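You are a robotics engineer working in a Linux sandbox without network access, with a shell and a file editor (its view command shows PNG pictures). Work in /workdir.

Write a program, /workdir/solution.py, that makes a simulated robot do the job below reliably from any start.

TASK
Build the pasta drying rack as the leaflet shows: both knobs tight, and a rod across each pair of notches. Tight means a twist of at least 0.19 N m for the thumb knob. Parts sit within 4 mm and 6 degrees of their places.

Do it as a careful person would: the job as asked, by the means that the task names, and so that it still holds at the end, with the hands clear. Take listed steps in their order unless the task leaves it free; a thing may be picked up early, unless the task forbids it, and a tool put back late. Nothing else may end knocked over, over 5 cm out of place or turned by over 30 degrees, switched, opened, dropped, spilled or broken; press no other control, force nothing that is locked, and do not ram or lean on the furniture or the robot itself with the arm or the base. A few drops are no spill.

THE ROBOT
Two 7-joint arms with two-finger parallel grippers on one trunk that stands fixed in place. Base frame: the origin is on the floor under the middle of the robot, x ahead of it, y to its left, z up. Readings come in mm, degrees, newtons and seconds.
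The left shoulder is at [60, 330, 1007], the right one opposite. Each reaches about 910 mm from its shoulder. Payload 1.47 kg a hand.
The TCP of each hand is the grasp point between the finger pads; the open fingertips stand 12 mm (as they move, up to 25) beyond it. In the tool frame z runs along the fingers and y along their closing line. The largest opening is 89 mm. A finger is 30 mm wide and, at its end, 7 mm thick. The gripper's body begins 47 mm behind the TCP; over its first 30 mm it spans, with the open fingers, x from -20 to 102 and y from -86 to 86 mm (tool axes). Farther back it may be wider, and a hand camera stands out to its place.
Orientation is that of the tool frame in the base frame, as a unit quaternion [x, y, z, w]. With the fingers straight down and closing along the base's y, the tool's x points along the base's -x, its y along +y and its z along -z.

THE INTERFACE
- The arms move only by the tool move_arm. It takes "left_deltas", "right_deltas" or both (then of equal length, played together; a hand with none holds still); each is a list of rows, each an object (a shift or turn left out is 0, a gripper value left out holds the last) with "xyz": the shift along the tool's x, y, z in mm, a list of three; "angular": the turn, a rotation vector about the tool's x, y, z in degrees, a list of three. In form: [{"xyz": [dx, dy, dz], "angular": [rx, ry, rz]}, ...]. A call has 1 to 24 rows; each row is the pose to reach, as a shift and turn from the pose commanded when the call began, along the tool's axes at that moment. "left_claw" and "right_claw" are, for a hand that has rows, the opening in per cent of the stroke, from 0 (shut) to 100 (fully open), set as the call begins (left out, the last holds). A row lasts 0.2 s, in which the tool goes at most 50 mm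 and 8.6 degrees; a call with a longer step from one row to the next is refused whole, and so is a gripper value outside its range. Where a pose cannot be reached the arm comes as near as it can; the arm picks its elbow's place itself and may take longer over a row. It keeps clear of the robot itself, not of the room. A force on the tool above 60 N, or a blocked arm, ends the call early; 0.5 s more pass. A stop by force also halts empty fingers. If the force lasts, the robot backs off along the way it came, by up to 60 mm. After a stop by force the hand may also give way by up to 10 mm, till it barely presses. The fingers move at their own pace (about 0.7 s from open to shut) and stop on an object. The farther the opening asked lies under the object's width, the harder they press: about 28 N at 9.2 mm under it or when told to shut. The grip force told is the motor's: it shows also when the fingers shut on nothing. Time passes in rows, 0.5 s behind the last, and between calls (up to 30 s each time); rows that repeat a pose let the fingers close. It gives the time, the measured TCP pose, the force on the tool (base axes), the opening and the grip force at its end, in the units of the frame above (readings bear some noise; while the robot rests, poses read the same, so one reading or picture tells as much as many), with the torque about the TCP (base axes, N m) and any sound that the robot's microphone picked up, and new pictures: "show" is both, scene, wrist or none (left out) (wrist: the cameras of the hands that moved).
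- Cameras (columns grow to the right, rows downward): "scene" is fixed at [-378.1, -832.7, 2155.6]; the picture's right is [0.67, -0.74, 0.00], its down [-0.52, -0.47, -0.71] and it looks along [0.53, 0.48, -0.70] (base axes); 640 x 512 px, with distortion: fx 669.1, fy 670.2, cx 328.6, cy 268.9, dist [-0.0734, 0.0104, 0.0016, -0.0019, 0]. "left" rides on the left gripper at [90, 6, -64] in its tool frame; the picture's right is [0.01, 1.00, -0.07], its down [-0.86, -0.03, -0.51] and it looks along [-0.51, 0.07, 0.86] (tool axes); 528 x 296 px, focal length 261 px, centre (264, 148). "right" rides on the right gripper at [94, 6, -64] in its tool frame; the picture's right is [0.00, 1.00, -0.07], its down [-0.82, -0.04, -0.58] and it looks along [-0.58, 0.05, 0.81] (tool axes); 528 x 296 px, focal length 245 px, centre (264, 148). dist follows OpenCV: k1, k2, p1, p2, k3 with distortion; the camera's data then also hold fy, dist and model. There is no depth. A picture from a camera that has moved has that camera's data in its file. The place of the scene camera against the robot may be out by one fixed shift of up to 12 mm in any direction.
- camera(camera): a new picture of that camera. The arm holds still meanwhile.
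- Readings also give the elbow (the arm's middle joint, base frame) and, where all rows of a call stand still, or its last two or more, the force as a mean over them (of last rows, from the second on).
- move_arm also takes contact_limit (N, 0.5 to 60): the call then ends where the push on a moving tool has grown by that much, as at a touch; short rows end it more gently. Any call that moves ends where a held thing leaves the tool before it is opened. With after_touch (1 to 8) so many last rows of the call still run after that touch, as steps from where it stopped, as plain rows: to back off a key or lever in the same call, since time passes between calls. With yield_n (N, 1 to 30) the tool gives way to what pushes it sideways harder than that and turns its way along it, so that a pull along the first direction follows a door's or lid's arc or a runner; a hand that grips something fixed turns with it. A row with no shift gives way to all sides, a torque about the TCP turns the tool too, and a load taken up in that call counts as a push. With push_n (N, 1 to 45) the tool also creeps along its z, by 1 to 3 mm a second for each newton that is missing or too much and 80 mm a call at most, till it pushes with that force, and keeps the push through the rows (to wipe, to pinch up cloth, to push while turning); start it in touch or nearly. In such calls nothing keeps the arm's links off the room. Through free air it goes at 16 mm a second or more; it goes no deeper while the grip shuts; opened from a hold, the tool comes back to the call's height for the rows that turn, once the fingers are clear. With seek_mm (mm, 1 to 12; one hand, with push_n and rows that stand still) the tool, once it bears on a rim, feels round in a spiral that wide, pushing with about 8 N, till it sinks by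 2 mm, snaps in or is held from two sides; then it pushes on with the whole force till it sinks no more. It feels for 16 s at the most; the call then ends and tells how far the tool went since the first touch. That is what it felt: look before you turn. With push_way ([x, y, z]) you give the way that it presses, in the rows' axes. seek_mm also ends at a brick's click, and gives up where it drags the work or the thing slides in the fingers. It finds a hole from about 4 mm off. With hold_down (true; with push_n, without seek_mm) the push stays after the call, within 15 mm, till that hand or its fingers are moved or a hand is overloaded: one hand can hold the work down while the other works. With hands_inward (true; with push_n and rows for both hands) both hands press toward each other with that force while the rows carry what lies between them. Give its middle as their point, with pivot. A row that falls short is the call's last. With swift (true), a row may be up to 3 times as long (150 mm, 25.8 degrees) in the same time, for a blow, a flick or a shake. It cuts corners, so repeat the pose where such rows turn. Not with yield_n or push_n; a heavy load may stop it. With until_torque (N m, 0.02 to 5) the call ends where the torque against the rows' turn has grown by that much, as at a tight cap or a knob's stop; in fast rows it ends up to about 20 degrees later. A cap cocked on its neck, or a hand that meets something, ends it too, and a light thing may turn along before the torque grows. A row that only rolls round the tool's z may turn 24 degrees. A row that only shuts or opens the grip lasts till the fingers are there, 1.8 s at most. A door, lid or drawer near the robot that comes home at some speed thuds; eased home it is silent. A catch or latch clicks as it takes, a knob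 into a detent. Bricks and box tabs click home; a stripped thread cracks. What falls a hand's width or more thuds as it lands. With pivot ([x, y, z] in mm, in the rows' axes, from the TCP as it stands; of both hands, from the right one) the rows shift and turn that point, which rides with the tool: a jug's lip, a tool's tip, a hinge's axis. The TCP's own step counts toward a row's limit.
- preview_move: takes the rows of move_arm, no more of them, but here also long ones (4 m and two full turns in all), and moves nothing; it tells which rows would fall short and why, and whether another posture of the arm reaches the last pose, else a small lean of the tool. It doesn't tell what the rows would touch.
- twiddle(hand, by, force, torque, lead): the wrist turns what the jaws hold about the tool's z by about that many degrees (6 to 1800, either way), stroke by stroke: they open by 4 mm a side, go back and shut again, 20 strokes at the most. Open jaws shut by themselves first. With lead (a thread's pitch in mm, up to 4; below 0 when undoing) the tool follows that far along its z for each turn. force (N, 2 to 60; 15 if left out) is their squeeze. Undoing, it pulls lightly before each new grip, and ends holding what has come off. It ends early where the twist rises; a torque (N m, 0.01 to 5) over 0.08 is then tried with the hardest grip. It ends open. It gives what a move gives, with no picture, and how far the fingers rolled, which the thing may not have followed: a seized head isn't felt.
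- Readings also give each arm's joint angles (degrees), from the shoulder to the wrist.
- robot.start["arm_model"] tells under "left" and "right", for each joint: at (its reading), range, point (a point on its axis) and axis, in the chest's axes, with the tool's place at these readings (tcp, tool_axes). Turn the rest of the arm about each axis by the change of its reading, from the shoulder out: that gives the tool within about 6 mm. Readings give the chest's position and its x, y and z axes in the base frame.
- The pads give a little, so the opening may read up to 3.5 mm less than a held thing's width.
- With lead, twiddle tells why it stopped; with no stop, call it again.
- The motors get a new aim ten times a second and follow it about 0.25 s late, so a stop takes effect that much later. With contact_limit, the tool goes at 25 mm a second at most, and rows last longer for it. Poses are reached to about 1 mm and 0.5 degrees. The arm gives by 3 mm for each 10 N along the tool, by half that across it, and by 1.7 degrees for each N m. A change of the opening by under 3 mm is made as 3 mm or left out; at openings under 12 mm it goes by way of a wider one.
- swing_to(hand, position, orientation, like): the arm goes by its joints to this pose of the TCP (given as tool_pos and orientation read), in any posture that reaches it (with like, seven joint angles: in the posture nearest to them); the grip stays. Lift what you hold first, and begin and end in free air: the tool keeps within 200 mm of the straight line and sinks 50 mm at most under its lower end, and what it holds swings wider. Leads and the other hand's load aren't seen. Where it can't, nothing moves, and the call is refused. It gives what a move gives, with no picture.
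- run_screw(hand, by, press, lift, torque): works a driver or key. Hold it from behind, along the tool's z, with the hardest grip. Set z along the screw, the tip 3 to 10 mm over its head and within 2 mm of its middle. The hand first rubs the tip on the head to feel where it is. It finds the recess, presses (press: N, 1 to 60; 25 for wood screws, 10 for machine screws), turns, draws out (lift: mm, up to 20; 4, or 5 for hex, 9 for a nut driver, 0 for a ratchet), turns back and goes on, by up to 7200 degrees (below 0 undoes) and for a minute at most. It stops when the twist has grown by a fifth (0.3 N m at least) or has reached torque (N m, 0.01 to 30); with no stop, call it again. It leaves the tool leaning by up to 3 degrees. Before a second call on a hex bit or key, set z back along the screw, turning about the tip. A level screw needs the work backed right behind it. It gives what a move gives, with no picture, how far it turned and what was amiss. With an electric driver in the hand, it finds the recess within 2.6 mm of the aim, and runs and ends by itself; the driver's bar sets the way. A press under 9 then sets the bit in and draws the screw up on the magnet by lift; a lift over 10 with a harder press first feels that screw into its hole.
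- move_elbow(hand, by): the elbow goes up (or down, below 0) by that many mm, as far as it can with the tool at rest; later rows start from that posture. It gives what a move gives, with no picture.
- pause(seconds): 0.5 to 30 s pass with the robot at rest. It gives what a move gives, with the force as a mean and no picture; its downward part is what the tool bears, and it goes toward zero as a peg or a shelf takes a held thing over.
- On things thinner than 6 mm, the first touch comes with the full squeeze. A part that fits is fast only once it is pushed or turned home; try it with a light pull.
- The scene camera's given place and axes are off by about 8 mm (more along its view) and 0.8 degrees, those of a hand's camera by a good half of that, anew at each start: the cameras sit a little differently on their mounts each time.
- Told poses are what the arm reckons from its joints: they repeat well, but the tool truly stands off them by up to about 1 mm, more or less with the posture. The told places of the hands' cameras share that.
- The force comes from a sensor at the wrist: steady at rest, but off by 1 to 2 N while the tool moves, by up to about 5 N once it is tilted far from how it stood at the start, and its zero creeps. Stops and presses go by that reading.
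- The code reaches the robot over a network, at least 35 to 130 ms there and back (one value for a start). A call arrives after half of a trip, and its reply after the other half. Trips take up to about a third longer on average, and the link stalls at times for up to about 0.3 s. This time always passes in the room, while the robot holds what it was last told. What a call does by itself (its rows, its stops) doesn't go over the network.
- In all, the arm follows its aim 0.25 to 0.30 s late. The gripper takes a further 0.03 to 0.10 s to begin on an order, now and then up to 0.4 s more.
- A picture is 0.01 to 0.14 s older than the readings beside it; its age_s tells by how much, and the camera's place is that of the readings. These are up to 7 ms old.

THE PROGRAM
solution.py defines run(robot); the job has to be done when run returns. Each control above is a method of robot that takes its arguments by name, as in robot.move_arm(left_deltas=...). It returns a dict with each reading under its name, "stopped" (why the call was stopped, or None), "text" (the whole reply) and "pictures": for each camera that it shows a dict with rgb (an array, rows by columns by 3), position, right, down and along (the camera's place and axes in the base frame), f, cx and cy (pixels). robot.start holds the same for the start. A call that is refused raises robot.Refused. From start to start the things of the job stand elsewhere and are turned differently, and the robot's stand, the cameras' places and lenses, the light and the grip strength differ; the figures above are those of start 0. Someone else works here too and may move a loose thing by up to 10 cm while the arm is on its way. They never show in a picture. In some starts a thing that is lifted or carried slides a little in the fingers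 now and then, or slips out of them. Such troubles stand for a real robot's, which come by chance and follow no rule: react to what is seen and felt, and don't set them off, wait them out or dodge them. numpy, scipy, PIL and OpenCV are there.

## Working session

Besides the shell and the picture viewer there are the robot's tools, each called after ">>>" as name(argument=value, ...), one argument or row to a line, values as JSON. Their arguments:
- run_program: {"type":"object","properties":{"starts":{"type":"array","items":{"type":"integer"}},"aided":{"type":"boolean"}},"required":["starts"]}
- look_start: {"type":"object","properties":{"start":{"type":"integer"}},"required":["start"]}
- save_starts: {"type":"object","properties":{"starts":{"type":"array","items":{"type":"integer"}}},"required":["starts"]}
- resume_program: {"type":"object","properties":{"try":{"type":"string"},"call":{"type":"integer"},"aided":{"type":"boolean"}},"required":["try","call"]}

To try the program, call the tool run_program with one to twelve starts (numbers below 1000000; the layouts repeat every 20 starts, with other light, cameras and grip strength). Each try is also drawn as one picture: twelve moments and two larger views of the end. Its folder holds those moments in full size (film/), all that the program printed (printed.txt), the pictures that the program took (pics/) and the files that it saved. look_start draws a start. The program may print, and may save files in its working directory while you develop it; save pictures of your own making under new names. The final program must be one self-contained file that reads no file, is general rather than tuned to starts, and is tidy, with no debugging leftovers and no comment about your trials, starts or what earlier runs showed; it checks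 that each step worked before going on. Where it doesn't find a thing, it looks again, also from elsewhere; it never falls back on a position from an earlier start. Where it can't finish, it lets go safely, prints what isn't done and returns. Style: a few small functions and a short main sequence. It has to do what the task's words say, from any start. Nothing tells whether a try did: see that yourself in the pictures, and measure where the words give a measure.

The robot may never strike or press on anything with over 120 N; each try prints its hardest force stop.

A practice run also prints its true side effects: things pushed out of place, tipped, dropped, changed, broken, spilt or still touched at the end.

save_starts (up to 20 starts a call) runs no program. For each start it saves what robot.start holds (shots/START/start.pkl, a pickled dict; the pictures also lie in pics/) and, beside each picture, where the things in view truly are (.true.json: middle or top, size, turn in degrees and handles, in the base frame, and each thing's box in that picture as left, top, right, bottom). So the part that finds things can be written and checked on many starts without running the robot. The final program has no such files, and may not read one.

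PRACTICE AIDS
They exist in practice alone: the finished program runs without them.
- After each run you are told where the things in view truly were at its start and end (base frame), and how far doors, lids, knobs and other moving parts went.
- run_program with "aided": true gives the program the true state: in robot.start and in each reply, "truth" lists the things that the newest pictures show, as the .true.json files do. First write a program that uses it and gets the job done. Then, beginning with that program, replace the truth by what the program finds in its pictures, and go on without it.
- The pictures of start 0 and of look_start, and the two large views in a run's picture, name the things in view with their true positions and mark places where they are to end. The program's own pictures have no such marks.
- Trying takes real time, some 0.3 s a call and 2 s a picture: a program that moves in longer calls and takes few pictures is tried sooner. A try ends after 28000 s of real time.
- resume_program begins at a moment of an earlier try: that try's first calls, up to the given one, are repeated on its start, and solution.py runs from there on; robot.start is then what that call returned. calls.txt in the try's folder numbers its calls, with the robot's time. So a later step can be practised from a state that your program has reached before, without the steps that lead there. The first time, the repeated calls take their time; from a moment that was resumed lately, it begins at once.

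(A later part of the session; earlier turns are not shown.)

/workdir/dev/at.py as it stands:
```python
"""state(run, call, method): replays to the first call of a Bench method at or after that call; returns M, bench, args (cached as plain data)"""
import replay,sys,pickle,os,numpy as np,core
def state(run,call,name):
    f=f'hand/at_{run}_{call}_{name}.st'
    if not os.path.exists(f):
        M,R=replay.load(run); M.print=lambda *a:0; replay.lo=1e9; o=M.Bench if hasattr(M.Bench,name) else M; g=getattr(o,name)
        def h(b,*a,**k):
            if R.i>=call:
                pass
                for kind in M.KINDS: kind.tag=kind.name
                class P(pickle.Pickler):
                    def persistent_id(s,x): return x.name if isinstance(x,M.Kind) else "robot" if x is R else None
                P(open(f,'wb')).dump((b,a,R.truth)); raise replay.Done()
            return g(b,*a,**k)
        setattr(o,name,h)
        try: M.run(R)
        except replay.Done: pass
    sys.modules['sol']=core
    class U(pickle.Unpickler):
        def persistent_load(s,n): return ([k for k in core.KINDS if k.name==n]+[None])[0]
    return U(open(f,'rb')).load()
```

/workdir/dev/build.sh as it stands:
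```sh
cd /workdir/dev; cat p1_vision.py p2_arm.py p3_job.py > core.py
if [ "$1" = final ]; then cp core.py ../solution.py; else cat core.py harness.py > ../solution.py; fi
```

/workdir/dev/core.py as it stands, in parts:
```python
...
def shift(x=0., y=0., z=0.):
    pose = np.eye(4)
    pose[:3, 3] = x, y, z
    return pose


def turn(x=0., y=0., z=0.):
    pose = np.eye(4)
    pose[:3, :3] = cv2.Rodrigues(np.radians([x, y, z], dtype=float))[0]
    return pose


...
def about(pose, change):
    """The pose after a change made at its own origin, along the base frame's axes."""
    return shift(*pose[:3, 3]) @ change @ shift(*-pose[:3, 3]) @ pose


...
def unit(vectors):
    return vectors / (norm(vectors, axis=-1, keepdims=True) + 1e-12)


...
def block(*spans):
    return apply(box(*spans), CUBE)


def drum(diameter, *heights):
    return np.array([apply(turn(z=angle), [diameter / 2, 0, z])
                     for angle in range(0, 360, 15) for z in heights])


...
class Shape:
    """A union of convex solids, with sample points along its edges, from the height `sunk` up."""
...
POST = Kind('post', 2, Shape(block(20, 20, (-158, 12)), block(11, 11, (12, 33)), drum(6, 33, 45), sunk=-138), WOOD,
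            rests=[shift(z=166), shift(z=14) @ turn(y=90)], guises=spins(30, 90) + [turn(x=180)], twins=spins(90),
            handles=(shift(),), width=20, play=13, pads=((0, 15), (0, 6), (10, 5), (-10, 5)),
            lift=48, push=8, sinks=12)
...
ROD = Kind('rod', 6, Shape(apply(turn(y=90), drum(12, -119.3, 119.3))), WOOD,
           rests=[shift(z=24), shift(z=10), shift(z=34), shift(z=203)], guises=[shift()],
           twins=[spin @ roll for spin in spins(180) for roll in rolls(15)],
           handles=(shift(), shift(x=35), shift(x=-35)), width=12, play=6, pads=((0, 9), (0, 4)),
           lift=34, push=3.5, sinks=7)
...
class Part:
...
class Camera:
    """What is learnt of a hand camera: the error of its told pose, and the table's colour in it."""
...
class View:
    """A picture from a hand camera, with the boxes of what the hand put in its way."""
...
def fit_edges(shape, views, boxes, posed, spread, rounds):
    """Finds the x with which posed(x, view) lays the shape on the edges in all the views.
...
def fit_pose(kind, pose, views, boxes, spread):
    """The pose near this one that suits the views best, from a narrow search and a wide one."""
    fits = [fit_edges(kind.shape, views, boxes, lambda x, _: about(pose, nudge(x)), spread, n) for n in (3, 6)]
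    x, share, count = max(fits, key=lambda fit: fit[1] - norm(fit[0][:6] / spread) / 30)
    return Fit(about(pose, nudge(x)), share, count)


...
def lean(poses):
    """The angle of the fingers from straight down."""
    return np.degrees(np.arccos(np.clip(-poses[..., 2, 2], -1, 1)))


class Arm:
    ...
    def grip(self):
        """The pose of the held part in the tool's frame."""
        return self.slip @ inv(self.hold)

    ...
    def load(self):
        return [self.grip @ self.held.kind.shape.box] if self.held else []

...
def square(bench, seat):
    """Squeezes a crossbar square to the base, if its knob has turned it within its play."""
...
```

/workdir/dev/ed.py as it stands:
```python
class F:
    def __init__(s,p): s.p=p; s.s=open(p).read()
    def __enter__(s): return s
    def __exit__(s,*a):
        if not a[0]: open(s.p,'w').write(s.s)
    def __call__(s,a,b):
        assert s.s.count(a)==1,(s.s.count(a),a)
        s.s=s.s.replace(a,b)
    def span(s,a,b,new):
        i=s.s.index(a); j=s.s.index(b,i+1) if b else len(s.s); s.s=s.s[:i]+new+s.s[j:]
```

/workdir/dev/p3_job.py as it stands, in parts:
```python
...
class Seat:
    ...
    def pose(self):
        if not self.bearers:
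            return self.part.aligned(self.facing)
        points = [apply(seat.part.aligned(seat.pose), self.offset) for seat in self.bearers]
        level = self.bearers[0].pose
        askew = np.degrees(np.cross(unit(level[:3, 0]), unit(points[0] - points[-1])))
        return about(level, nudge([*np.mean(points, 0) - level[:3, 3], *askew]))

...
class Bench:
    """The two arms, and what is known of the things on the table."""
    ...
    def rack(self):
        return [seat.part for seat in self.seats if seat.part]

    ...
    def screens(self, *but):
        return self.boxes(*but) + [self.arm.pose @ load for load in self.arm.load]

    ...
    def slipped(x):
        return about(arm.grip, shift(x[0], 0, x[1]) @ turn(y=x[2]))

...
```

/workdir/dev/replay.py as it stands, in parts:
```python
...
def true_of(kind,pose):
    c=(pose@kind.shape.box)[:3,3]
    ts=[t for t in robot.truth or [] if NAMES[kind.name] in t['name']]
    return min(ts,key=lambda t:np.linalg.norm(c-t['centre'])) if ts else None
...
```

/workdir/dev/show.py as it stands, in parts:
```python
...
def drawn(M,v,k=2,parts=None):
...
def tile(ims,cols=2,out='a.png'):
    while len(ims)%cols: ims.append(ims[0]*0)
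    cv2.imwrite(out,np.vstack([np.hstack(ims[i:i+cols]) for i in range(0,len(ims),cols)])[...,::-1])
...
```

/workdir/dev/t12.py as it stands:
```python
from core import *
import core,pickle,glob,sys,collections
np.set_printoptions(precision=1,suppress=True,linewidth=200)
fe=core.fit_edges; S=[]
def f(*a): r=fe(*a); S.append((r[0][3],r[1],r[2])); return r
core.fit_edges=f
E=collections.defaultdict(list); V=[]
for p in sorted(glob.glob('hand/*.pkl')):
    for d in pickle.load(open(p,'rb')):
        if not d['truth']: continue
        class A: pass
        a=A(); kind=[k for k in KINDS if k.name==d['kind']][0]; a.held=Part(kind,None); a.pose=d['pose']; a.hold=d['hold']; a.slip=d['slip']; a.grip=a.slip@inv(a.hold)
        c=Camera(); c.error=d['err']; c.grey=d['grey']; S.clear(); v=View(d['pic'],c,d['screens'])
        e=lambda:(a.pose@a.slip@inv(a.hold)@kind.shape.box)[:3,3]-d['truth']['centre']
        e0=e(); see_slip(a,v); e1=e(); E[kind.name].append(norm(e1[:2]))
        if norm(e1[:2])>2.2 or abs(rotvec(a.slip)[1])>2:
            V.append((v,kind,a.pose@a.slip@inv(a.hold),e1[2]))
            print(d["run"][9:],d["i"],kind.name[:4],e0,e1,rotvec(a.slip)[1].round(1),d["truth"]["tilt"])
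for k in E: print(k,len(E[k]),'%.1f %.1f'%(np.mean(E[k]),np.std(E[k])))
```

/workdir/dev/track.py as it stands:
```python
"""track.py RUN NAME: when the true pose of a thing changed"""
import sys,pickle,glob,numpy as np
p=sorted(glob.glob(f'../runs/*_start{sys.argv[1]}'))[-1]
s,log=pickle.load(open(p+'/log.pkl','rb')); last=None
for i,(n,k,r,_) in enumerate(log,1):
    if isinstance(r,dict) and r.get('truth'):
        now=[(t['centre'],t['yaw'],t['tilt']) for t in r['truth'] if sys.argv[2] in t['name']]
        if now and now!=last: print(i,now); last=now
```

View /workdir/dev/a.png

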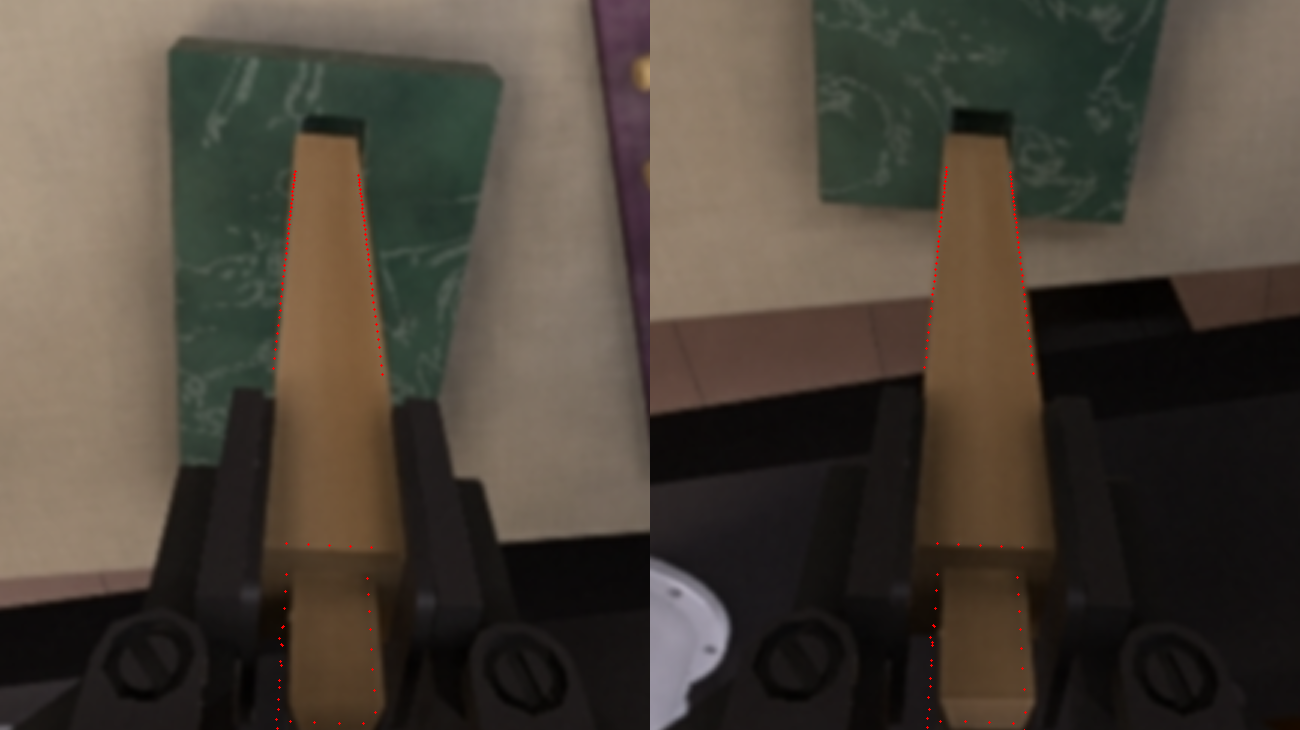

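```bash
cd /workdir/dev && cat > t14.py <<'E'
from core import *
import core,pickle,glob,sys
np.set_printoptions(precision=1,suppress=True,linewidth=200)
W=Shape(block(20, 20, (-158, 12)), block(11, 11, (12, 33)), drum(6, 33, 45))
D=[d for p in sorted(glob.glob('hand/*.pkl')) for d in pickle.load(open(p,'rb')) if d['truth'] and d['kind']=='post']
def run(shape,spread,slides,key):
    E=[];Z=[]
    for d in D:
        P=d['pose']; grip=d['slip']@inv(d['hold']); c=Camera(); c.error=d['err']; c.grey=d['grey']; v=View(d['pic'],c,d['screens'])
        sl=lambda x:about(grip,shift(x[0],0,x[1])@turn(y=x[2]))
        fits=[(*fit_edges(shape,[v],[],lambda x,_:shift(z=x[3]-s)@P@shift(y=x[4])@turn(x=x[5])@sl(x),spread,8),s) for s in slides] if shape else [(np.zeros(6),1,1,0)]
        x,sh,_,s=max(fits,key=key)
        e=(P@sl(x)@POST.shape.box)[:3,3]-d['truth']['centre']; E.append(e[:2]@unit(P[:2,0])); Z.append(e[2]+x[3]-s)
    print('rms %.2f'%np.sqrt(np.mean(np.square(E))),np.array(E)); print('   z',np.round(Z).astype(int))
k=lambda f:min(f[1],.72)
run(None,0,0,k)
run(POST.shape,(.7,.7,2,4,1,1),(0,6,12),k)
run(W,(.7,.7,1,6,1,1),(0,),k)
run(W,(.7,.7,1,4,1,1),(0,6,12,18),lambda f:f[1]-abs(f[0][2])/30)
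E
python3 t14.py
```

```text
rms 1.33 [-1.2 -0.8  0.6 -0.8 -0.3 -1.2  0.2 -0.9 -0.3 -0.4 -0.6  0.4 -1.2 -1.3 -2.8 -0.2 -1.5 -1.6 -2.1 -1.4 -3.  -2.3  1.4 -0.4 -0.7 -0.6 -0.8 -1.  -0.9 -2.3  1.7  0.8]
   z [ 0  0  2 -1 -1 -1 -1 -2  0  0  0  0  0  0 17 17 15 12 15 19 21 21  3  0  0  0  0  0 -2 -1 -1 -1]
rms 1.20 [-0.7 -0.3  0.6 -0.4  0.2 -0.9  0.3  0.  -0.4 -0.1 -0.2  0.5 -0.8 -0.5 -2.2 -1.4 -1.6 -1.4 -2.  -1.9 -2.5 -2.3  2.1 -0.1 -0.4 -0.1 -0.3 -0.3 -0.4 -1.7  1.6  1.2]
   z [ 0  0  1 -1  0 -1  0 -1  0  0  0  0  0 -1 17 15 15 12 15 19 21 22  1  0  0  0  0 -1 -1 -1 -1  0]
rms 0.88 [-0.9 -0.5  0.3 -0.6  0.5 -1.1 -0.  -0.3 -0.7 -0.7 -0.2  0.5 -1.  -0.7 -1.5 -0.7 -1.2 -0.3 -0.2 -0.8 -0.8 -1.3  1.8 -0.3 -0.5 -0.1 -0.5 -0.6 -0.6 -1.9  1.5  0.9]
   z [ 0  0  1 -1  0 -1  0 -1  0  0  0  0  0 -1  5  8  5 12 15  8 13  8  1  0  0  0  0 -1 -1 -1 -1  0]
rms 1.19 [-0.9 -0.5 -0.5 -0.6  0.5 -1.1 -0.  -0.3 -0.8 -0.8 -0.2  0.5 -1.  -0.8 -2.3 -0.5 -1.9 -1.9 -1.9 -1.7 -2.1 -2.1  1.7 -0.3 -0.5 -0.1 -0.5 -0.6 -0.7 -1.9  1.4  0.9]
   z [ 0  0 -1 -1  0 -1  0 -1  0  0  0  0  0 -1 -2 10 -1 -2 -2 -1 -1 -1  0  0  0  0  0 -1 -1 -1 -1  0]
```

```bash
cd /workdir/dev && python3 - <<'E'
from ed import F
with F('p3_job.py') as r:
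    r('''arm.pose @ shift(y=x[4]) @ slipped(x),
                      (.7, .7, 2, 4, 1), 8)''','''arm.pose @ shift(y=x[4]) @ turn(x=x[5]) @ slipped(x),
                      (.7, .7, 2, 4, 1, 1), 8)''')
E
sh build.sh; python3 t12.py | tail -4
```

```text
post 32 1.1 0.7
crossbar 24 0.7 0.4
knob 24 0.9 0.6
rod 74 0.7 0.7
```

>>> run_program(
  starts=[28,12,14,15,16,17,19,33],
  aided=true,
)

```text
start 28: the program ran to its end; ended at 1224 s after 542 calls; force stops 0; side effects: none; picture: runs/020_start28/film.png
truly, at the start (base frame, mm): green marble base middle [591.0, 118.0, 753.0], turned -170.0 degrees; rack post middle [639.0, 482.0, 852.0], turned 11.0 degrees; notched crossbar middle [455.0, 394.0, 758.0], turned -85.0 degrees; rack post middle [650.0, 359.0, 852.0], turned -85.0 degrees; notched crossbar middle [515.0, 399.0, 758.0], turned -85.0 degrees; drying rod middle [521.0, -283.0, 762.0], turned 18.0 degrees; drying rod middle [556.0, -271.0, 762.0], turned 18.0 degrees; drying rod middle [593.0, -259.0, 762.0], turned -162.0 degrees; drying rod middle [629.0, -247.0, 762.0], turned -162.0 degrees; drying rod middle [665.0, -236.0, 762.0], turned -162.0 degrees; drying rod middle [700.0, -224.0, 762.0], turned -162.0 degrees; thumb knob middle [744.0, 285.0, 749.0], turned -177.0 degrees; thumb knob middle [593.0, 289.0, 757.0], turned -143.0 degrees; purple drying mat middle [610.0, -253.0, 749.0], turned -72.0 degrees; blue drying mat middle [558.0, 402.0, 751.0], turned -85.0 degrees
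truly, at the end (base frame, mm): green marble base middle [591.0, 118.0, 753.0], turned -170.0 degrees; rack post middle [499.0, 102.0, 854.0], turned 11.0 degrees; notched crossbar middle [499.0, 102.0, 935.0], turned 101.0 degrees; rack post middle [682.0, 134.0, 854.0], turned -80.0 degrees; notched crossbar middle [683.0, 134.0, 935.0], turned 99.0 degrees; drying rod middle [584.0, 155.0, 941.0], turned 100.0 degrees; drying rod middle [609.0, 17.0, 941.0], turned 100.0 degrees; drying rod middle [579.0, 187.0, 941.0], turned 100.0 degrees; drying rod middle [604.0, 49.0, 941.0], turned -80.0 degrees; drying rod middle [597.0, 82.0, 941.0], turned -80.0 degrees; drying rod middle [572.0, 219.0, 941.0], turned 100.0 degrees; thumb knob middle [499.0, 102.0, 957.0], turned -41.0 degrees; thumb knob middle [682.0, 134.0, 957.0], turned 47.0 degrees
The rack is built.

start 12: the program ran to its end; ended at 1072 s after 487 calls; force stops 0; side effects: none; picture: runs/020_start12/film.png
truly, at the start (base frame, mm): green marble base middle [485.0, 137.0, 754.0], turned -100.0 degrees; rack post middle [479.0, 532.0, 854.0], turned 96.0 degrees; notched crossbar middle [294.0, 438.0, 759.0], turned -84.0 degrees; rack post middle [493.0, 407.0, 854.0], turned -84.0 degrees; notched crossbar middle [355.0, 445.0, 759.0], turned -84.0 degrees; drying rod middle [390.0, -206.0, 763.0], turned -2.0 degrees; drying rod middle [431.0, -207.0, 763.0], turned 178.0 degrees; drying rod middle [468.0, -209.0, 763.0], turned -2.0 degrees; drying rod middle [507.0, -210.0, 763.0], turned -2.0 degrees; drying rod middle [545.0, -211.0, 763.0], turned -2.0 degrees; drying rod middle [584.0, -212.0, 763.0], turned -2.0 degrees; thumb knob middle [534.0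, 359.0, 758.0], turned -75.0 degrees; thumb knob middle [432.0, 331.0, 758.0], turned -17.0 degrees; blue drying mat middle [399.0, 449.0, 752.0], turned -84.0 degrees; purple drying mat middle [488.0, -209.0, 750.0], turned -92.0 degrees; pasta rack leaflet middle [718.0, 177.0, 874.0], turned -85.0 degrees
truly, at the end (base frame, mm): green marble base middle [485.0, 137.0, 754.0], turned -100.0 degrees; rack post middle [501.0, 230.0, 856.0], turned 80.0 degrees; notched crossbar middle [501.0, 230.0, 939.0], turned 170.0 degrees; rack post middle [470.0, 44.0, 856.0], turned -99.0 degrees; notched crossbar middle [470.0, 44.0, 939.0], turned 171.0 degrees; drying rod middle [415.0, 149.0, 945.0], turned -10.0 degrees; drying rod middle [448.0, 143.0, 945.0], turned 170.0 degrees; drying rod middle [383.0, 154.0, 945.0], turned -10.0 degrees; drying rod middle [523.0, 129.0, 945.0], turned -10.0 degrees; drying rod middle [555.0, 125.0, 945.0], turned -10.0 degrees; drying rod middle [588.0, 120.0, 945.0], turned -10.0 degrees; thumb knob middle [470.0, 44.0, 961.0], turned -169.0 degrees; thumb knob middle [501.0, 230.0, 961.0], turned -94.0 degrees; blue drying mat middle [399.0, 449.0, 752.0], turned -84.0 degrees
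The rack is built.

start 14: the program ran to its end; ended at 1038 s after 460 calls; force stops 0; side effects: none; picture: runs/020_start14/film.png
truly, at the start (base frame, mm): green marble base middle [597.0, -21.0, 754.0], turned 55.0 degrees; rack post middle [612.0, 332.0, 842.0], turned 91.0 degrees; notched crossbar middle [442.0, 265.0, 758.0], turned -89.0 degrees; rack post middle [613.0, 221.0, 842.0], turned -89.0 degrees; notched crossbar middle [495.0, 266.0, 758.0], turned -89.0 degrees; drying rod middle [496.0, -353.0, 764.0], turned -165.0 degrees; drying rod middle [533.0, -343.0, 764.0], turned -165.0 degrees; drying rod middle [569.0, -333.0, 764.0], turned -165.0 degrees; drying rod middle [606.0, -323.0, 764.0], turned -165.0 degrees; drying rod middle [641.0, -314.0, 764.0], turned 15.0 degrees; drying rod middle [677.0, -303.0, 764.0], turned 15.0 degrees; thumb knob middle [688.0, 224.0, 750.0], turned 97.0 degrees; thumb knob middle [541.0, 352.0, 757.0], turned -11.0 degrees; purple drying mat middle [587.0, -328.0, 751.0], turned -75.0 degrees; blue drying mat middle [534.0, 266.0, 752.0], turned -89.0 degrees
truly, at the end (base frame, mm): green marble base middle [597.0, -21.0, 754.0], turned 55.0 degrees; rack post middle [645.0, 47.0, 844.0], turned 55.0 degrees; notched crossbar middle [645.0, 47.0, 917.0], turned -35.0 degrees; rack post middle [550.0, -90.0, 844.0], turned -125.0 degrees; notched crossbar middle [550.0, -90.0, 917.0], turned -35.0 degrees; drying rod middle [625.0, -40.0, 921.0], turned -35.0 degrees; drying rod middle [523.0, 33.0, 921.0], turned -35.0 degrees; drying rod middle [649.0, -57.0, 921.0], turned -35.0 degrees; drying rod middle [546.0, 15.0, 921.0], turned -35.0 degrees; drying rod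 middle [570.0, -2.0, 921.0], turned 145.0 degrees; drying rod middle [674.0, -74.0, 921.0], turned 145.0 degrees; thumb knob middle [645.0, 47.0, 936.0], turned -100.0 degrees; thumb knob middle [550.0, -90.0, 936.0], turned -152.0 degrees
The rack is built.

start 15: the program ran to its end; ended at 1234 s after 548 calls; force stops 0; side effects: none; picture: runs/020_start15/film.png
truly, at the start (base frame, mm): green marble base middle [389.0, 90.0, 764.0], turned -175.0 degrees; rack post middle [464.0, 501.0, 861.0], turned 94.0 degrees; notched crossbar middle [247.0, 439.0, 769.0], turned -92.0 degrees; rack post middle [465.0, 379.0, 861.0], turned -90.0 degrees; notched crossbar middle [336.0, 429.0, 769.0], turned -90.0 degrees; drying rod middle [315.0, -182.0, 775.0], turned -5.0 degrees; drying rod middle [353.0, -185.0, 775.0], turned -5.0 degrees; drying rod middle [391.0, -189.0, 775.0], turned 175.0 degrees; drying rod middle [429.0, -192.0, 775.0], turned 175.0 degrees; drying rod middle [467.0, -196.0, 775.0], turned 175.0 degrees; drying rod middle [505.0, -199.0, 775.0], turned 175.0 degrees; thumb knob middle [508.0, 458.0, 768.0], turned 146.0 degrees; thumb knob middle [469.0, 287.0, 760.0], turned 132.0 degrees; purple drying mat middle [410.0, -191.0, 761.0], turned -95.0 degrees; pasta rack leaflet middle [656.0, 211.0, 888.0], turned -92.0 degrees; blue drying mat middle [378.0, 429.0, 762.0], turned -90.0 degrees
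truly, at the end (base frame, mm): green marble base middle [389.0, 90.0, 764.0], turned -175.0 degrees; rack post middle [297.0, 82.0, 863.0], turned 5.0 degrees; notched crossbar middle [298.0, 82.0, 943.0], turned -84.0 degrees; rack post middle [480.0, 99.0, 863.0], turned -84.0 degrees; notched crossbar middle [480.0, 99.0, 943.0], turned 95.0 degrees; drying rod middle [382.0, 158.0, 948.0], turned -85.0 degrees; drying rod middle [380.0, 191.0, 948.0], turned 95.0 degrees; drying rod middle [392.0, 53.0, 948.0], turned 95.0 degrees; drying rod middle [396.0, 21.0, 948.0], turned 95.0 degrees; drying rod middle [399.0, -11.0, 948.0], turned 95.0 degrees; drying rod middle [386.0, 127.0, 948.0], turned -85.0 degrees; thumb knob middle [480.0, 99.0, 964.0], turned -2.0 degrees; thumb knob middle [297.0, 82.0, 964.0], turned 38.0 degrees; blue drying mat middle [378.0, 429.0, 762.0], turned -90.0 degrees
The rack is built.

start 16: the program ran to its end; ended at 1195 s after 517 calls; force stops 0; side effects: none; picture: runs/020_start16/film.png
truly, at the start (base frame, mm): green marble base middle [423.0, -15.0, 751.0], turned -17.0 degrees; rack post middle [502.0, 322.0, 851.0], turned -2.0 degrees; notched crossbar middle [308.0, 253.0, 757.0], turned -91.0 degrees; rack post middle [500.0, 198.0, 851.0], turned -91.0 degrees; notched crossbar middle [368.0, 252.0, 757.0], turned -91.0 degrees; drying rod middle [322.0, -369.0, 760.0], turned 15.0 degrees; drying rod middle [359.0, -360.0, 760.0], turned 15.0 degrees; drying rod middle [396.0, -350.0, 760.0], turned 15.0 degrees; drying rod middle [432.0, -340.0, 760.0], turned 15.0 degrees; drying rod middle [471.0, -330.0, 760.0], turned -165.0 degrees; drying rod middle [507.0, -320.0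, 760.0], turned -165.0 degrees; thumb knob middle [451.0, 342.0, 756.0], turned 10.0 degrees; thumb knob middle [532.0, 133.0, 756.0], turned -8.0 degrees; purple drying mat middle [415.0, -345.0, 747.0], turned -75.0 degrees; blue drying mat middle [412.0, 251.0, 749.0], turned -91.0 degrees; pasta rack leaflet middle [701.0, -86.0, 868.0], turned -96.0 degrees
truly, at the end (base frame, mm): green marble base middle [423.0, -15.0, 751.0], turned -21.0 degrees; rack post middle [336.0, 18.0, 853.0], turned -19.0 degrees; notched crossbar middle [336.0, 18.0, 936.0], turned -110.0 degrees; rack post middle [512.0, -48.0, 853.0], turned -110.0 degrees; notched crossbar middle [512.0, -48.0, 936.0], turned -111.0 degrees; drying rod middle [437.0, 20.0, 941.0], turned 69.0 degrees; drying rod middle [387.0, -113.0, 941.0], turned 69.0 degrees; drying rod middle [448.0, 51.0, 941.0], turned 69.0 degrees; drying rod middle [399.0, -82.0, 941.0], turned 69.0 degrees; drying rod middle [411.0, -50.0, 941.0], turned -111.0 degrees; drying rod middle [459.0, 82.0, 941.0], turned -111.0 degrees; thumb knob middle [512.0, -48.0, 958.0], turned 140.0 degrees; thumb knob middle [336.0, 18.0, 958.0], turned 45.0 degrees; purple drying mat middle [415.0, -345.0, 747.0], turned -75.0 degrees
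Setback: the left arm was stopped: stopped (left hand): the held thing left the tool; the commanded pose is now the measured one.
The rack is built.

start 17: the program ran to its end; ended at 1103 s after 482 calls; force stops 0; side effects: none; picture: runs/020_start17/film.png
truly, at the start (base frame, mm): green marble base middle [510.0, 23.0, 751.0], turned -58.0 degrees; rack post middle [640.0, 388.0, 846.0], turned -17.0 degrees; notched crossbar middle [445.0, 364.0, 756.0], turned -104.0 degrees; rack post middle [612.0, 272.0, 846.0], turned -104.0 degrees; notched crossbar middle [501.0, 350.0, 756.0], turned -104.0 degrees; drying rod middle [406.0, -299.0, 761.0], turned 158.0 degrees; drying rod middle [440.0, -314.0, 761.0], turned 158.0 degrees; drying rod middle [473.0, -327.0, 761.0], turned -22.0 degrees; drying rod middle [507.0, -341.0, 761.0], turned -22.0 degrees; drying rod middle [542.0, -356.0, 761.0], turned -22.0 degrees; drying rod middle [576.0, -370.0, 761.0], turned -22.0 degrees; thumb knob middle [578.0, 247.0, 755.0], turned -94.0 degrees; thumb knob middle [681.0, 377.0, 755.0], turned -32.0 degrees; purple drying mat middle [491.0, -335.0, 748.0], turned -112.0 degrees; blue drying mat middle [541.0, 341.0, 749.0], turned -104.0 degrees
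truly, at the end (base frame, mm): green marble base middle [510.0, 23.0, 751.0], turned -58.0 degrees; rack post middle [463.0, 99.0, 848.0], turned -58.0 degrees; notched crossbar middle [463.0, 99.0, 927.0], turned -149.0 degrees; rack post middle [557.0, -53.0, 848.0], turned -149.0 degrees; notched crossbar middle [557.0, -53.0, 927.0], turned -150.0 degrees; drying rod middle [480.0, 4.0, 931.0], turned -148.0 degrees; drying rod middle [451.0, -9.0, 931.0], turned -148.0 degrees; drying rod middle [596.0, 72.0, 931.0], turned 32.0 degrees; drying rod middle [569.0, 56.0, 931.0], turned 32.0 degrees; drying rod middle [424.0, -27.0, 931.0], turned 32.0 degrees; drying rod middle [542.0, 40.0, 932.0], turned 32.0 degrees; thumb knob middle [463.0, 99.0, 947.0], turned -131.0 degrees; thumb knob middle [557.0, -53.0, 947.0], turned -9.0 degrees
The rack is built.

start 19: the program ran to its end; ended at 6214 s after 4078 calls; force stops 0; side effects: none; picture: runs/020_start19/film.png
truly, at the start (base frame, mm): green marble base middle [511.0, 31.0, 756.0], turned 5.0 degrees; rack post middle [581.0, 403.0, 854.0], turned 88.0 degrees; notched crossbar middle [390.0, 338.0, 762.0], turned -92.0 degrees; rack post middle [577.0, 281.0, 854.0], turned -92.0 degrees; notched crossbar middle [449.0, 336.0, 762.0], turned -92.0 degrees; drying rod middle [389.0, -235.0, 765.0], turned 5.0 degrees; drying rod middle [428.0, -232.0, 765.0], turned -175.0 degrees; drying rod middle [466.0, -228.0, 765.0], turned -175.0 degrees; drying rod middle [503.0, -224.0, 765.0], turned -175.0 degrees; drying rod middle [540.0, -221.0, 765.0], turned 5.0 degrees; drying rod middle [579.0, -217.0, 765.0], turned -175.0 degrees; thumb knob middle [595.0, 223.0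, 761.0], turned -77.0 degrees; thumb knob middle [496.0, 189.0, 752.0], turned 166.0 degrees; purple drying mat middle [484.0, -226.0, 752.0], turned -85.0 degrees; blue drying mat middle [492.0, 335.0, 754.0], turned -92.0 degrees; pasta rack leaflet middle [777.0, -9.0, 871.0], turned -94.0 degrees
truly, at the end (base frame, mm): green marble base middle [511.0, 31.0, 756.0], turned 5.0 degrees; rack post middle [581.0, 403.0, 854.0], turned 88.0 degrees; notched crossbar middle [390.0, 338.0, 762.0], turned -92.0 degrees; rack post middle [596.0, 261.0, 853.0], turned -94.0 degrees; notched crossbar middle [449.0, 336.0, 762.0], turned -92.0 degrees; drying rod middle [389.0, -235.0, 765.0], turned 5.0 degrees; drying rod middle [428.0, -232.0, 765.0], turned -175.0 degrees; drying rod middle [466.0, -228.0, 765.0], turned -175.0 degrees; drying rod middle [503.0, -224.0, 765.0], turned -175.0 degrees; drying rod middle [540.0, -221.0, 765.0], turned 5.0 degrees; drying rod middle [579.0, -217.0, 765.0], turned -175.0 degrees; thumb knob middle [595.0, 223.0, 761.0], turned -77.0 degrees; thumb knob middle [496.0, 189.0, 752.0], turned 166.0 degrees
Setback: a post did not come up.
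Not done: post, post, crossbar, crossbar, knob, knob, rod, rod, rod, rod, rod, rod.

start 33: the program ran to its end; ended at 1229 s after 514 calls; force stops 0; side effects: none; picture: runs/020_start33/film.png
truly, at the start (base frame, mm): green marble base middle [382.0, 112.0, 757.0], turned 82.0 degrees; rack post middle [478.0, 490.0, 859.0], turned 90.0 degrees; notched crossbar middle [280.0, 413.0, 762.0], turned -90.0 degrees; rack post middle [479.0, 361.0, 859.0], turned -90.0 degrees; notched crossbar middle [342.0, 414.0, 762.0], turned -90.0 degrees; drying rod middle [391.0, -168.0, 766.0], turned 0.0 degrees; drying rod middle [433.0, -168.0, 766.0], turned 0.0 degrees; drying rod middle [478.0, -168.0, 766.0], turned -180.0 degrees; drying rod middle [521.0, -168.0, 766.0], turned -180.0 degrees; thumb knob middle [413.0, 515.0, 761.0], turned -3.0 degrees; thumb knob middle [252.0, 459.0, 761.0], turned 173.0 degrees; purple drying mat middle [413.0, -168.0, 752.0], turned -90.0 degrees; blue drying mat middle [387.0, 414.0, 754.0], turned -90.0 degrees; pasta rack leaflet middle [681.0, 142.0, 876.0], turned -90.0 degrees
truly, at the end (base frame, mm): green marble base middle [382.0, 112.0, 757.0], turned 82.0 degrees; rack post middle [395.0, 208.0, 861.0], turned 82.0 degrees; notched crossbar middle [395.0, 207.0, 946.0], turned 174.0 degrees; rack post middle [369.0, 16.0, 861.0], turned -95.0 degrees; notched crossbar middle [369.0, 15.0, 946.0], turned 174.0 degrees; drying rod middle [310.0, 119.0, 952.0], turned -8.0 degrees; drying rod middle [344.0, 115.0, 952.0], turned -8.0 degrees; drying rod middle [275.0, 123.0, 952.0], turned -8.0 degrees; drying rod middle [455.0, 103.0, 952.0], turned -8.0 degrees; drying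 rod middle [421.0, 107.0, 952.0], turned 172.0 degrees; drying rod middle [489.0, 99.0, 952.0], turned 172.0 degrees; thumb knob middle [369.0, 16.0, 969.0], turned -81.0 degrees; thumb knob middle [395.0, 208.0, 969.0], turned 79.0 degrees; blue drying mat middle [387.0, 414.0, 754.0], turned -90.0 degrees
The rack is built.
```

```bash
cd /workdir/dev && ls -la ../runs/020_start19/log.pkl; df -h /workdir | tail -1; python3 - <<'E'
import pickle
p='../runs/020_start19/log.pkl'; s,log=pickle.load(open(p,'rb')); pickle.dump((s,log[:400]),open(p,'wb'))
E
python3 chk.py 020; (timeout 400 python3 replay.py 020_start19 90 200 -vv 2>&1 | cut -c1-160 | uniq | head -20); python3 track.py 19 "rack post" | awk '$1>90' | head -8 | cut -c1-140
```

```text
-rw-r--r-- 1 agent agent 660856116 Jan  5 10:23 ../runs/020_start19/log.pkl
/dev/vda        252G  7.2G   74G   9% /
020_start12 base moved 0mm 0d | post 1.1mm 1d |sbar 1.3mm 1d |knob 1.3mm 0d | rod 1.8mm 0d
020_start14 base moved 0mm 0d | post 0.9mm 0d |sbar 1.2mm 0d |knob 1.5mm 0d | rod 2.6mm 0d
020_start15 base moved 0mm 0d | post 1.3mm 1d |sbar 0.9mm 1d |knob 1.3mm 0d | rod 1.0mm 0d
020_start16 base moved 0mm -4d | post 1.4mm 2d |sbar 1.5mm 1d |knob 1.6mm 0d | rod 1.4mm 0d
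020_start17 base moved 0mm 0d | post 0.4mm 1d |sbar 0.5mm 2d |knob 0.4mm 0d | rod 4.0mm 0d
020_start19 base moved 0mm 0d | post 289.0mm 35d |sbar 425.2mm 37d |knob 311.8mm 0d | rod 372.2mm 44d
020_start28 base moved 0mm 0d | post 1.0mm 1d |sbar 0.8mm 1d |knob 0.8mm 0d | rod 1.4mm 0d
020_start33 base moved 0mm 0d | post 0.9mm 3d |sbar 1.7mm 2d |knob 0.9mm 0d | rod 3.8mm 0d
90 admit knob True 0.85/347 e[-0.1 -0.7  0.1] y166 t0
102 admit knob True 0.85/297 e[-0.2 -0.8 -1.1] y-77 t0
102 pick post left [577.1 280.5 912.1] e[ 0.1 -0.4  0. ] y-92 t0
107 post 1v 0.87/188 d0.3 e[-0.3 -0.7 -0.2] y-92 t0
110 post 2v 0.91/324 d0.4 e[-0.2 -0.7  0.2] y-92 t0
112 >> Setback: a post did not come up.
128 admit post False 0.71/526 e[-0.7 -1.3 -0.4] y-92 t0
132 admit post False 0.32/483 e[  25.4 -223.6    3.9] y-92 t12
132 admit post False 0.23/482 e[-158.4 -238.1    4. ] y-92 t12
132 base 2v 0.94/350 d0.3 e[-0.6 -0.1  1.3] y5 t0 | post 2v 0.32/483 d2.7 e[  25.4 -223.6    3.9] y-92 t12 | post 2v 0.23/482 d0.8 e[-158.4 -238.1    4. ] y-92 
168 admit post False 0.25/483 e[  24.8 -222.8    3.8] y-92 t12
168 admit post False 0.21/482 e[-158.4 -239.     3.6] y-92 t12
168 base 2v 0.92/350 d0.4 e[-0.3 -0.4  1.3] y5 t0 | post 2v 0.25/483 d0.7 e[  24.8 -222.8    3.8] y-92 t12 | post 2v 0.21/482 d0.8 e[-158.4 -239.     3.6] y-92 
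182 admit post False 0.36/499 e[-17.2   6.    0.5] y-94 t16
186 admit post False 0.27/482 e[   5.4 -223.2    4.4] y-94 t16
186 admit post False 0.21/482 e[-177.8 -238.7    4.9] y-94 t16
186 base 2v 0.95/350 d0.4 e[-0.7 -0.3  1.3] y5 t0 | post 2v 0.27/482 d0.6 e[   5.4 -223.2    4.4] y-94 t16 | post 2v 0.21/482 d0.6 e[-177.8 -238.7    4.9] y-94 
200 end
112 [([581.0, 403.0, 854.0], 88.0, 0), ([580.0, 280.0, 865.0], -92.0, 1)]
113 [([581.0, 403.0, 854.0], 88.0, 0), ([578.0, 280.0, 854.0], -92.0, 0)]
124 [([581.0, 403.0, 854.0], 88.0, 0), ([585.0, 281.0, 855.0], -92.0, 4)]
126 [([581.0, 403.0, 854.0], 88.0, 0), ([576.0, 280.0, 854.0], -92.0, 1)]
127 [([581.0, 403.0, 854.0], 88.0, 0), ([578.0, 280.0, 854.0], -92.0, 0)]
129 [([581.0, 403.0, 854.0], 88.0, 0), ([577.0, 261.0, 854.0], -92.0, 12)]
178 [([581.0, 403.0, 854.0], 88.0, 0), ([596.0, 261.0, 853.0], -94.0, 16)]
```

```bash
cd /workdir/dev && cat > rods.py <<'E'
"""axial error of rods: at each refit and set_in"""
import replay,sys,numpy as np,pickle
for run in sys.argv[1:]:
    M,R=replay.load(run); M.print=lambda *a:0; replay.lo=1e9; o=[]; data=[]; cur=[None]
    def ax(pose): 
        t=replay.true_of(M.ROD,pose); return (pose[:3,3]-t['centre'])@M.unit(pose[:3,0])
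    g=M.Bench.refit
    def refit(b,part,views):
        f=g(b,part,views)
        if part.kind is M.ROD and len(views)==2 and f.share>.6 and part in b.parts:
            t=replay.true_of(M.ROD,f.pose); onrack=f.pose[2,3]>850
            data.append(dict(run=run,i=R.i,pose=part.pose,views=views,screens=b.screens(part),truth=t,onrack=onrack))
            if part not in b.rack:
                o.append('%s%.1f'%('R' if onrack else 'm',ax(f.pose)))
                if onrack: o.append('[seen %.1f]\n'%((f.pose[:3,3]-b.rack[0].pose[:3,3])@M.unit(f.pose[:3,0]*[1,1,0])))
        return f
    M.Bench.refit=refit; s=M.set_in
    def si(arm,*a,**k):
        if arm.held.kind is M.ROD: o.append('hand%.1f(slip%.1f,x%.0f,l%.0f)'%(ax(arm.pose@arm.grip),arm.slip[0,3],arm.grip[0,3],M.lean(arm.pose)))
        return s(arm,*a,**k)
    M.set_in=si
    try: M.run(R)
    except replay.Done: pass
    print(run,'\n',*o); pickle.dump(data,open(f'hand/{run}.rods','wb'))
E
(python3 rods.py 020_start17 020_start14 > r1.txt &  python3 rods.py 020_start33 019_start10 > r2.txt; wait); cat r1.txt r2.txt
```

```text
020_start17 
 m0.9 m-7.1 hand0.9(slip-0.1,x-0,l0) R-1.8 [seen -6.1]
 m0.2 m-7.3 hand1.2(slip0.3,x0,l0) R-0.9 [seen -0.1]
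 m2.1 m2.1 hand2.7(slip-0.4,x-0,l0) R1.0 [seen -3.2]
 m-1.1 m0.8 hand-1.2(slip-0.3,x-0,l0) R1.6 [seen 4.7]
 m-0.2 m-1.4 hand0.6(slip0.2,x-0,l0) R-0.8 [seen 1.8]
 m1.0 m-6.2 hand0.7(slip-0.1,x0,l0) R-1.3 [seen -3.5]

020_start14 
 m2.2 m0.8 hand-0.8(slip-0.1,x0,l0) R-0.7 [seen -0.3]
 m-1.4 m4.6 hand-0.4(slip0.3,x0,l0) R0.1 [seen 0.3]
 m1.9 m-0.2 hand-0.4(slip0.5,x0,l0) R-0.3 [seen 0.1]
 m-1.8 m-0.5 hand0.3(slip0.2,x0,l0) R0.0 [seen -0.1]
 m1.4 m-5.3 hand-1.2(slip-0.5,x-1,l0) R0.7 [seen 2.4]
 m-1.4 m0.5 hand0.5(slip0.2,x-0,l0) R0.0 [seen -1.1]

020_start33 
 m0.2 m1.0 hand-0.0(slip-0.2,x-0,l0) R0.1 [seen 2.6]
 m-0.3 m1.0 hand0.1(slip-0.5,x-1,l0) R0.3 [seen -1.0]
 m-0.3 m0.3 hand0.5(slip-0.4,x-0,l0) R0.1 [seen -2.0]
 m-0.2 m1.4 hand0.2(slip0.4,x0,l0) R-0.4 [seen 1.5]
 m-0.4 m0.7 hand0.1(slip0.3,x0,l0) R0.9 [seen -2.5]
 m0.1 m1.0 hand0.5(slip0.5,x0,l0) R0.8 [seen 1.6]

019_start10 
 m0.0 m-5.7 hand0.2(slip-0.3,x-0,l0) R-0.6 [seen 1.0]
 m-0.0 m-0.9 hand0.6(slip-0.3,x-0,l0) R0.3 [seen -0.1]
 m-0.9 m0.1 hand-0.7(slip-0.3,x-0,l0) R0.3 [seen 1.2]
 m-0.9 m0.2 hand-1.2(slip-0.3,x-0,l0) R-0.1 [seen 0.2]
 m0.7 m-0.4 hand0.6(slip-0.4,x-0,l0) R-0.2 [seen -2.4]
 m-0.6 m0.4 hand-0.7(slip-0.2,x-0,l0) R-0.6 [seen -0.1]
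```

```bash
cd /workdir/dev && cat > bars.py <<'E'
"""yaw of the bars (rel. base) through the run"""
import sys,pickle,glob,numpy as np
for p in sorted(glob.glob(f'../runs/{sys.argv[1]}*')):
    s,log=pickle.load(open(p+'/log.pkl','rb')); last=None; o=[]; by=None; on=0
    for i,(n,k,r,_) in enumerate(log,1):
        if isinstance(r,str): continue
        if 'until_torque' in k and r['stopped']: o.append('T'); on=1
        for h in ('left','right'):
            if k.get(h+'_claw')==0 and on:
                w=r[h+'_gripper_width']; o.append('r' if w<15 else 'SQ' if w<24.5 else '')
        T=r.get('truth') or []
        by=([t['yaw'] for t in T if 'base' in t['name']] or [by])[0]
        now=[int((t['yaw']-by+45)%90-45) for t in T if 'crossbar' in t['name'] and t['centre'][2]>850]
        if len(now)==2 and now!=last and on and n=='camera': o.append('%d,%d'%tuple(now)); last=now
    print(p[17:],*filter(None,o))
E
python3 bars.py 020; python3 bars.py 019
```

```text
12 T 1,0 1,-3 T 1,1 r r r 0,1 r r r
14 T 0,0 0,1 0,-2 T 0,1 SQ 0,0 r 1,0 r r 0,0 r r r
15 T 0,0 0,-3 T 0,2 SQ 0,0 r r r r r 1,0 r
16 T 1,-1 1,0 1,-4 1,-3 T 2,1 r 1,1 r r r 1,0 r r
17 T -1,0 -1,-3 T r r r -1,-2 r r r
19
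28 T 1,0 1,-4 T 1,-1 r r r r r r
33 T 2,0 2,-3 T 2,2 SQ 2,1 r r r r r 2,2 r
10 T -3,0 -3,-1 -3,-3 T -3,0 r r r r r -2,0 r
11 T 0,0 0,-3 T 0,-1 r r r r r r 0,0
12
20 T -3,0 -3,-3 T -3,1 r r r r r r -2,2 r
28
4 T 0,0 0,-3 T 0,0 r r r r r r
5 T 1,0 1,-4 T 1,-1 r r r r r r
6 T -3,0 -3,-4 T -3,-5 SQ -3,0 r r r -2,0 r r r
```

```bash
cd /workdir/dev && cat > t15.py <<'E'
import sys,pickle,glob,numpy as np
for run,which in (('019_start10',0),('020_start17',1),('020_start33',0)):
    s,log=pickle.load(open(f'../runs/{run}/log.pkl','rb'))
    i=[i for i,(n,k,r,_) in enumerate(log) if 'until_torque' in k and r['stopped']][which]
    print(run)
    for j in range(i+6,i+15):
        n,k,r,_=log[j]
        if n=='camera': continue
        h=k.get('hand') or ('left' if 'left_deltas' in k else 'right')
        print(' ',j+1,n[:4],np.round(r[h+'_tool_pos']),np.round(r[h+'_ft_force']),r[h+'_gripper_width'],k.get(h+'_claw',''),(r['stopped'] or '')[:40])
E
python3 t15.py
```

```text
019_start10
  247 move [ 493.   -7. 1103.] [ 0. -0.  0.] 42.9 48.25322724557018 
  248 swin [ 445.    6. 1056.] [ 0. -0.  0.] 42.9  
  249 swin [389.  34. 999.] [ 0. -0.  0.] 42.9  
  250 move [388.  33. 929.] [ 0. -0.  0.] 42.9  
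  251 move [388.  34. 929.] [ 0. -0.  1.] 26.1 0.0 
  252 move [388.  34. 929.] [ 0. -0.  0.] 32.1 35.89367668377243 
  253 move [ 388.   34. 1000.] [ 0. -0.  0.] 32.1  
  254 swin [ 456.   81. 1102.] [ 0. -0.  0.] 32.1  
020_start17
  308 move [ 542.   64. 1115.] [-0.  1. -0.] 44.0 49.30845679147088 
  309 swin [ 538.  -65. 1009.] [-0.  0. -0.] 44.0  
  310 move [553. -55. 944.] [-0.  0. -0.] 44.0  
  311 move [553. -56. 944.] [-1.  0.  2.] 26.9 0.0 
  312 move [553. -55. 942.] [-0.  0. -0.] 32.8 36.94890622967313 
  313 move [ 537.  -65. 1010.] [ 0.  0. -0.] 32.8  
  314 swin [ 476.  -20. 1116.] [-0.  0. -0.] 32.8  
020_start33
  261 move [ 436.  122. 1132.] [-1.  0.  0.] 45.6 51.22879722993958 
  262 swin [ 396.  208. 1032.] [-1. -0.  0.] 45.6  
  263 move [396. 207. 962.] [-1.  0.  0.] 45.6  
  264 move [396. 207. 962.] [-1.  0.  1.] 29.2 0.0 
  265 move [396. 207. 962.] [-1.  0.  0.] 34.3 38.86924666814183 
  266 move [ 396.  207. 1031.] [-1.  0.  0.] 34.3  
  267 swin [ 328.  101. 1132.] [-1.  0.  0.] 34.3  
```

```bash
cd /workdir/dev && cat > t16.py <<'E'
from core import *
import core,pickle,sys,show
sys.modules['sol']=core
D=[d for d in pickle.load(open('hand/020_start17.rods','rb')) if not d['onrack']]
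d=D[4]; f=fit_pose(ROD,d['pose'],d['views'],d['screens'],(3,3,1,1,1,3)); print(d['i'],f.share,f.count,f.pose[:3,3]-d['truth']['centre'],d['truth']['size'],norm(f.pose[:3,0])*238.6)
show.tile([show.drawn(core,v,2,[(ROD,f.pose,d['screens'])])[60:400] for v in d['views']],1)
E
python3 t16.py
```

```text
380 0.7717391304347826 368 [-0.  -2.2  2.6] [12.0, 12.0, 238.0] 237.3476378861821
```

View /workdir/dev/a.png

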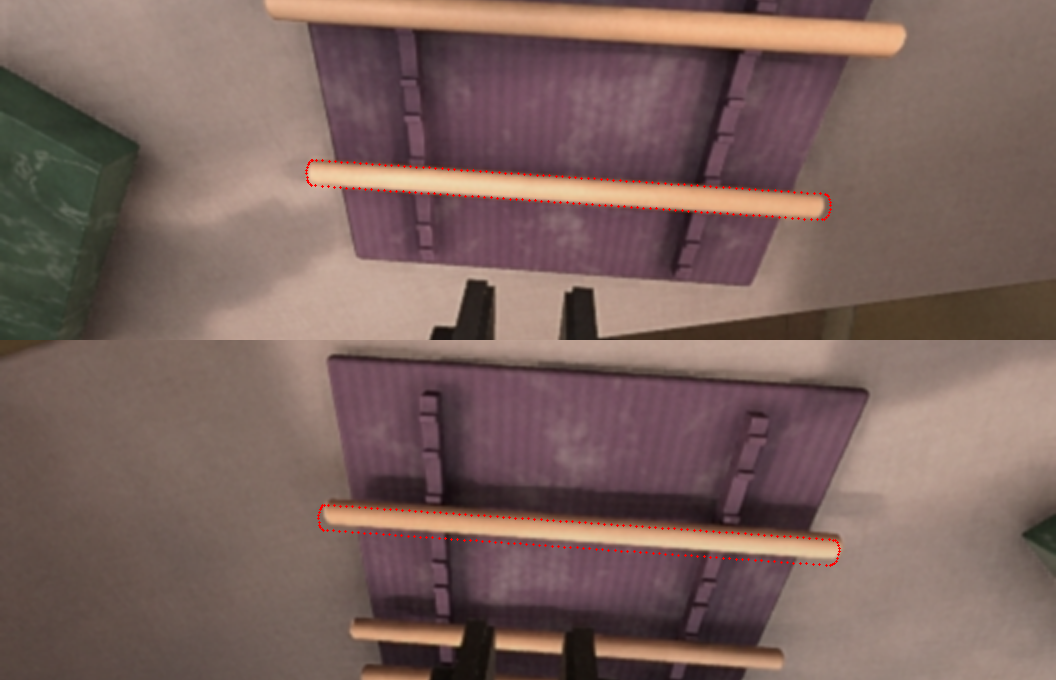

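```bash
cd /workdir/dev && (python3 rods.py 020_start12 020_start15 020_start16 020_start28 > r1.txt &  python3 rods.py 019_start4 019_start5 019_start6 019_start11 > r2.txt; wait); cat > t17.py <<'E'
from core import *
import core,pickle,sys,glob
sys.modules['sol']=core
np.set_printoptions(precision=1,suppress=True,linewidth=200)
class B:
    def screens(s,p): return d['screens']
A={0:[],1:[]}
for p in sorted(glob.glob('hand/*.rods')):
    E={0:[],1:[]}; D=pickle.load(open(p,'rb'))
    for d in D:
        if not d['onrack'] and abs(d['views'][0].pose[:3,0]@d['pose'][:3,0])<.5: continue
        f=Bench.refit(B(),Part(ROD,d['pose']),d['views']); e=(f.pose[:3,3]-d['truth']['centre'])@unit(f.pose[:3,0]); E[int(d['onrack'])].append(e)
    print(p[14:-5],*['%.1f/%.1f'%(np.sqrt(np.mean(np.square(E[k]))),np.abs(E[k]).max()) for k in E],end=' | ')
    for k in E: A[k]+=E[k]
print([np.sqrt(np.mean(np.square(A[k]))).round(2) for k in A])
E
python3 t17.py
```

```text
10 0.6/0.9 0.4/0.7 | 11 0.3/0.6 0.2/0.6 | 4 0.5/0.8 0.7/1.2 | 5 0.4/0.6 0.4/0.8 | 6 0.4/0.9 0.5/0.9 | 12 0.6/0.9 0.5/1.1 | 14 1.7/2.2 0.5/0.9 | 15 0.5/0.9 0.4/1.0 | 16 0.6/1.4 0.7/1.3 | 17 1.1/2.1 1.3/1.9 | 28 0.9/1.3 1.1/1.7 | 33 0.3/0.4 0.4/1.0 | [np.float64(0.76), np.float64(0.67)]
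```

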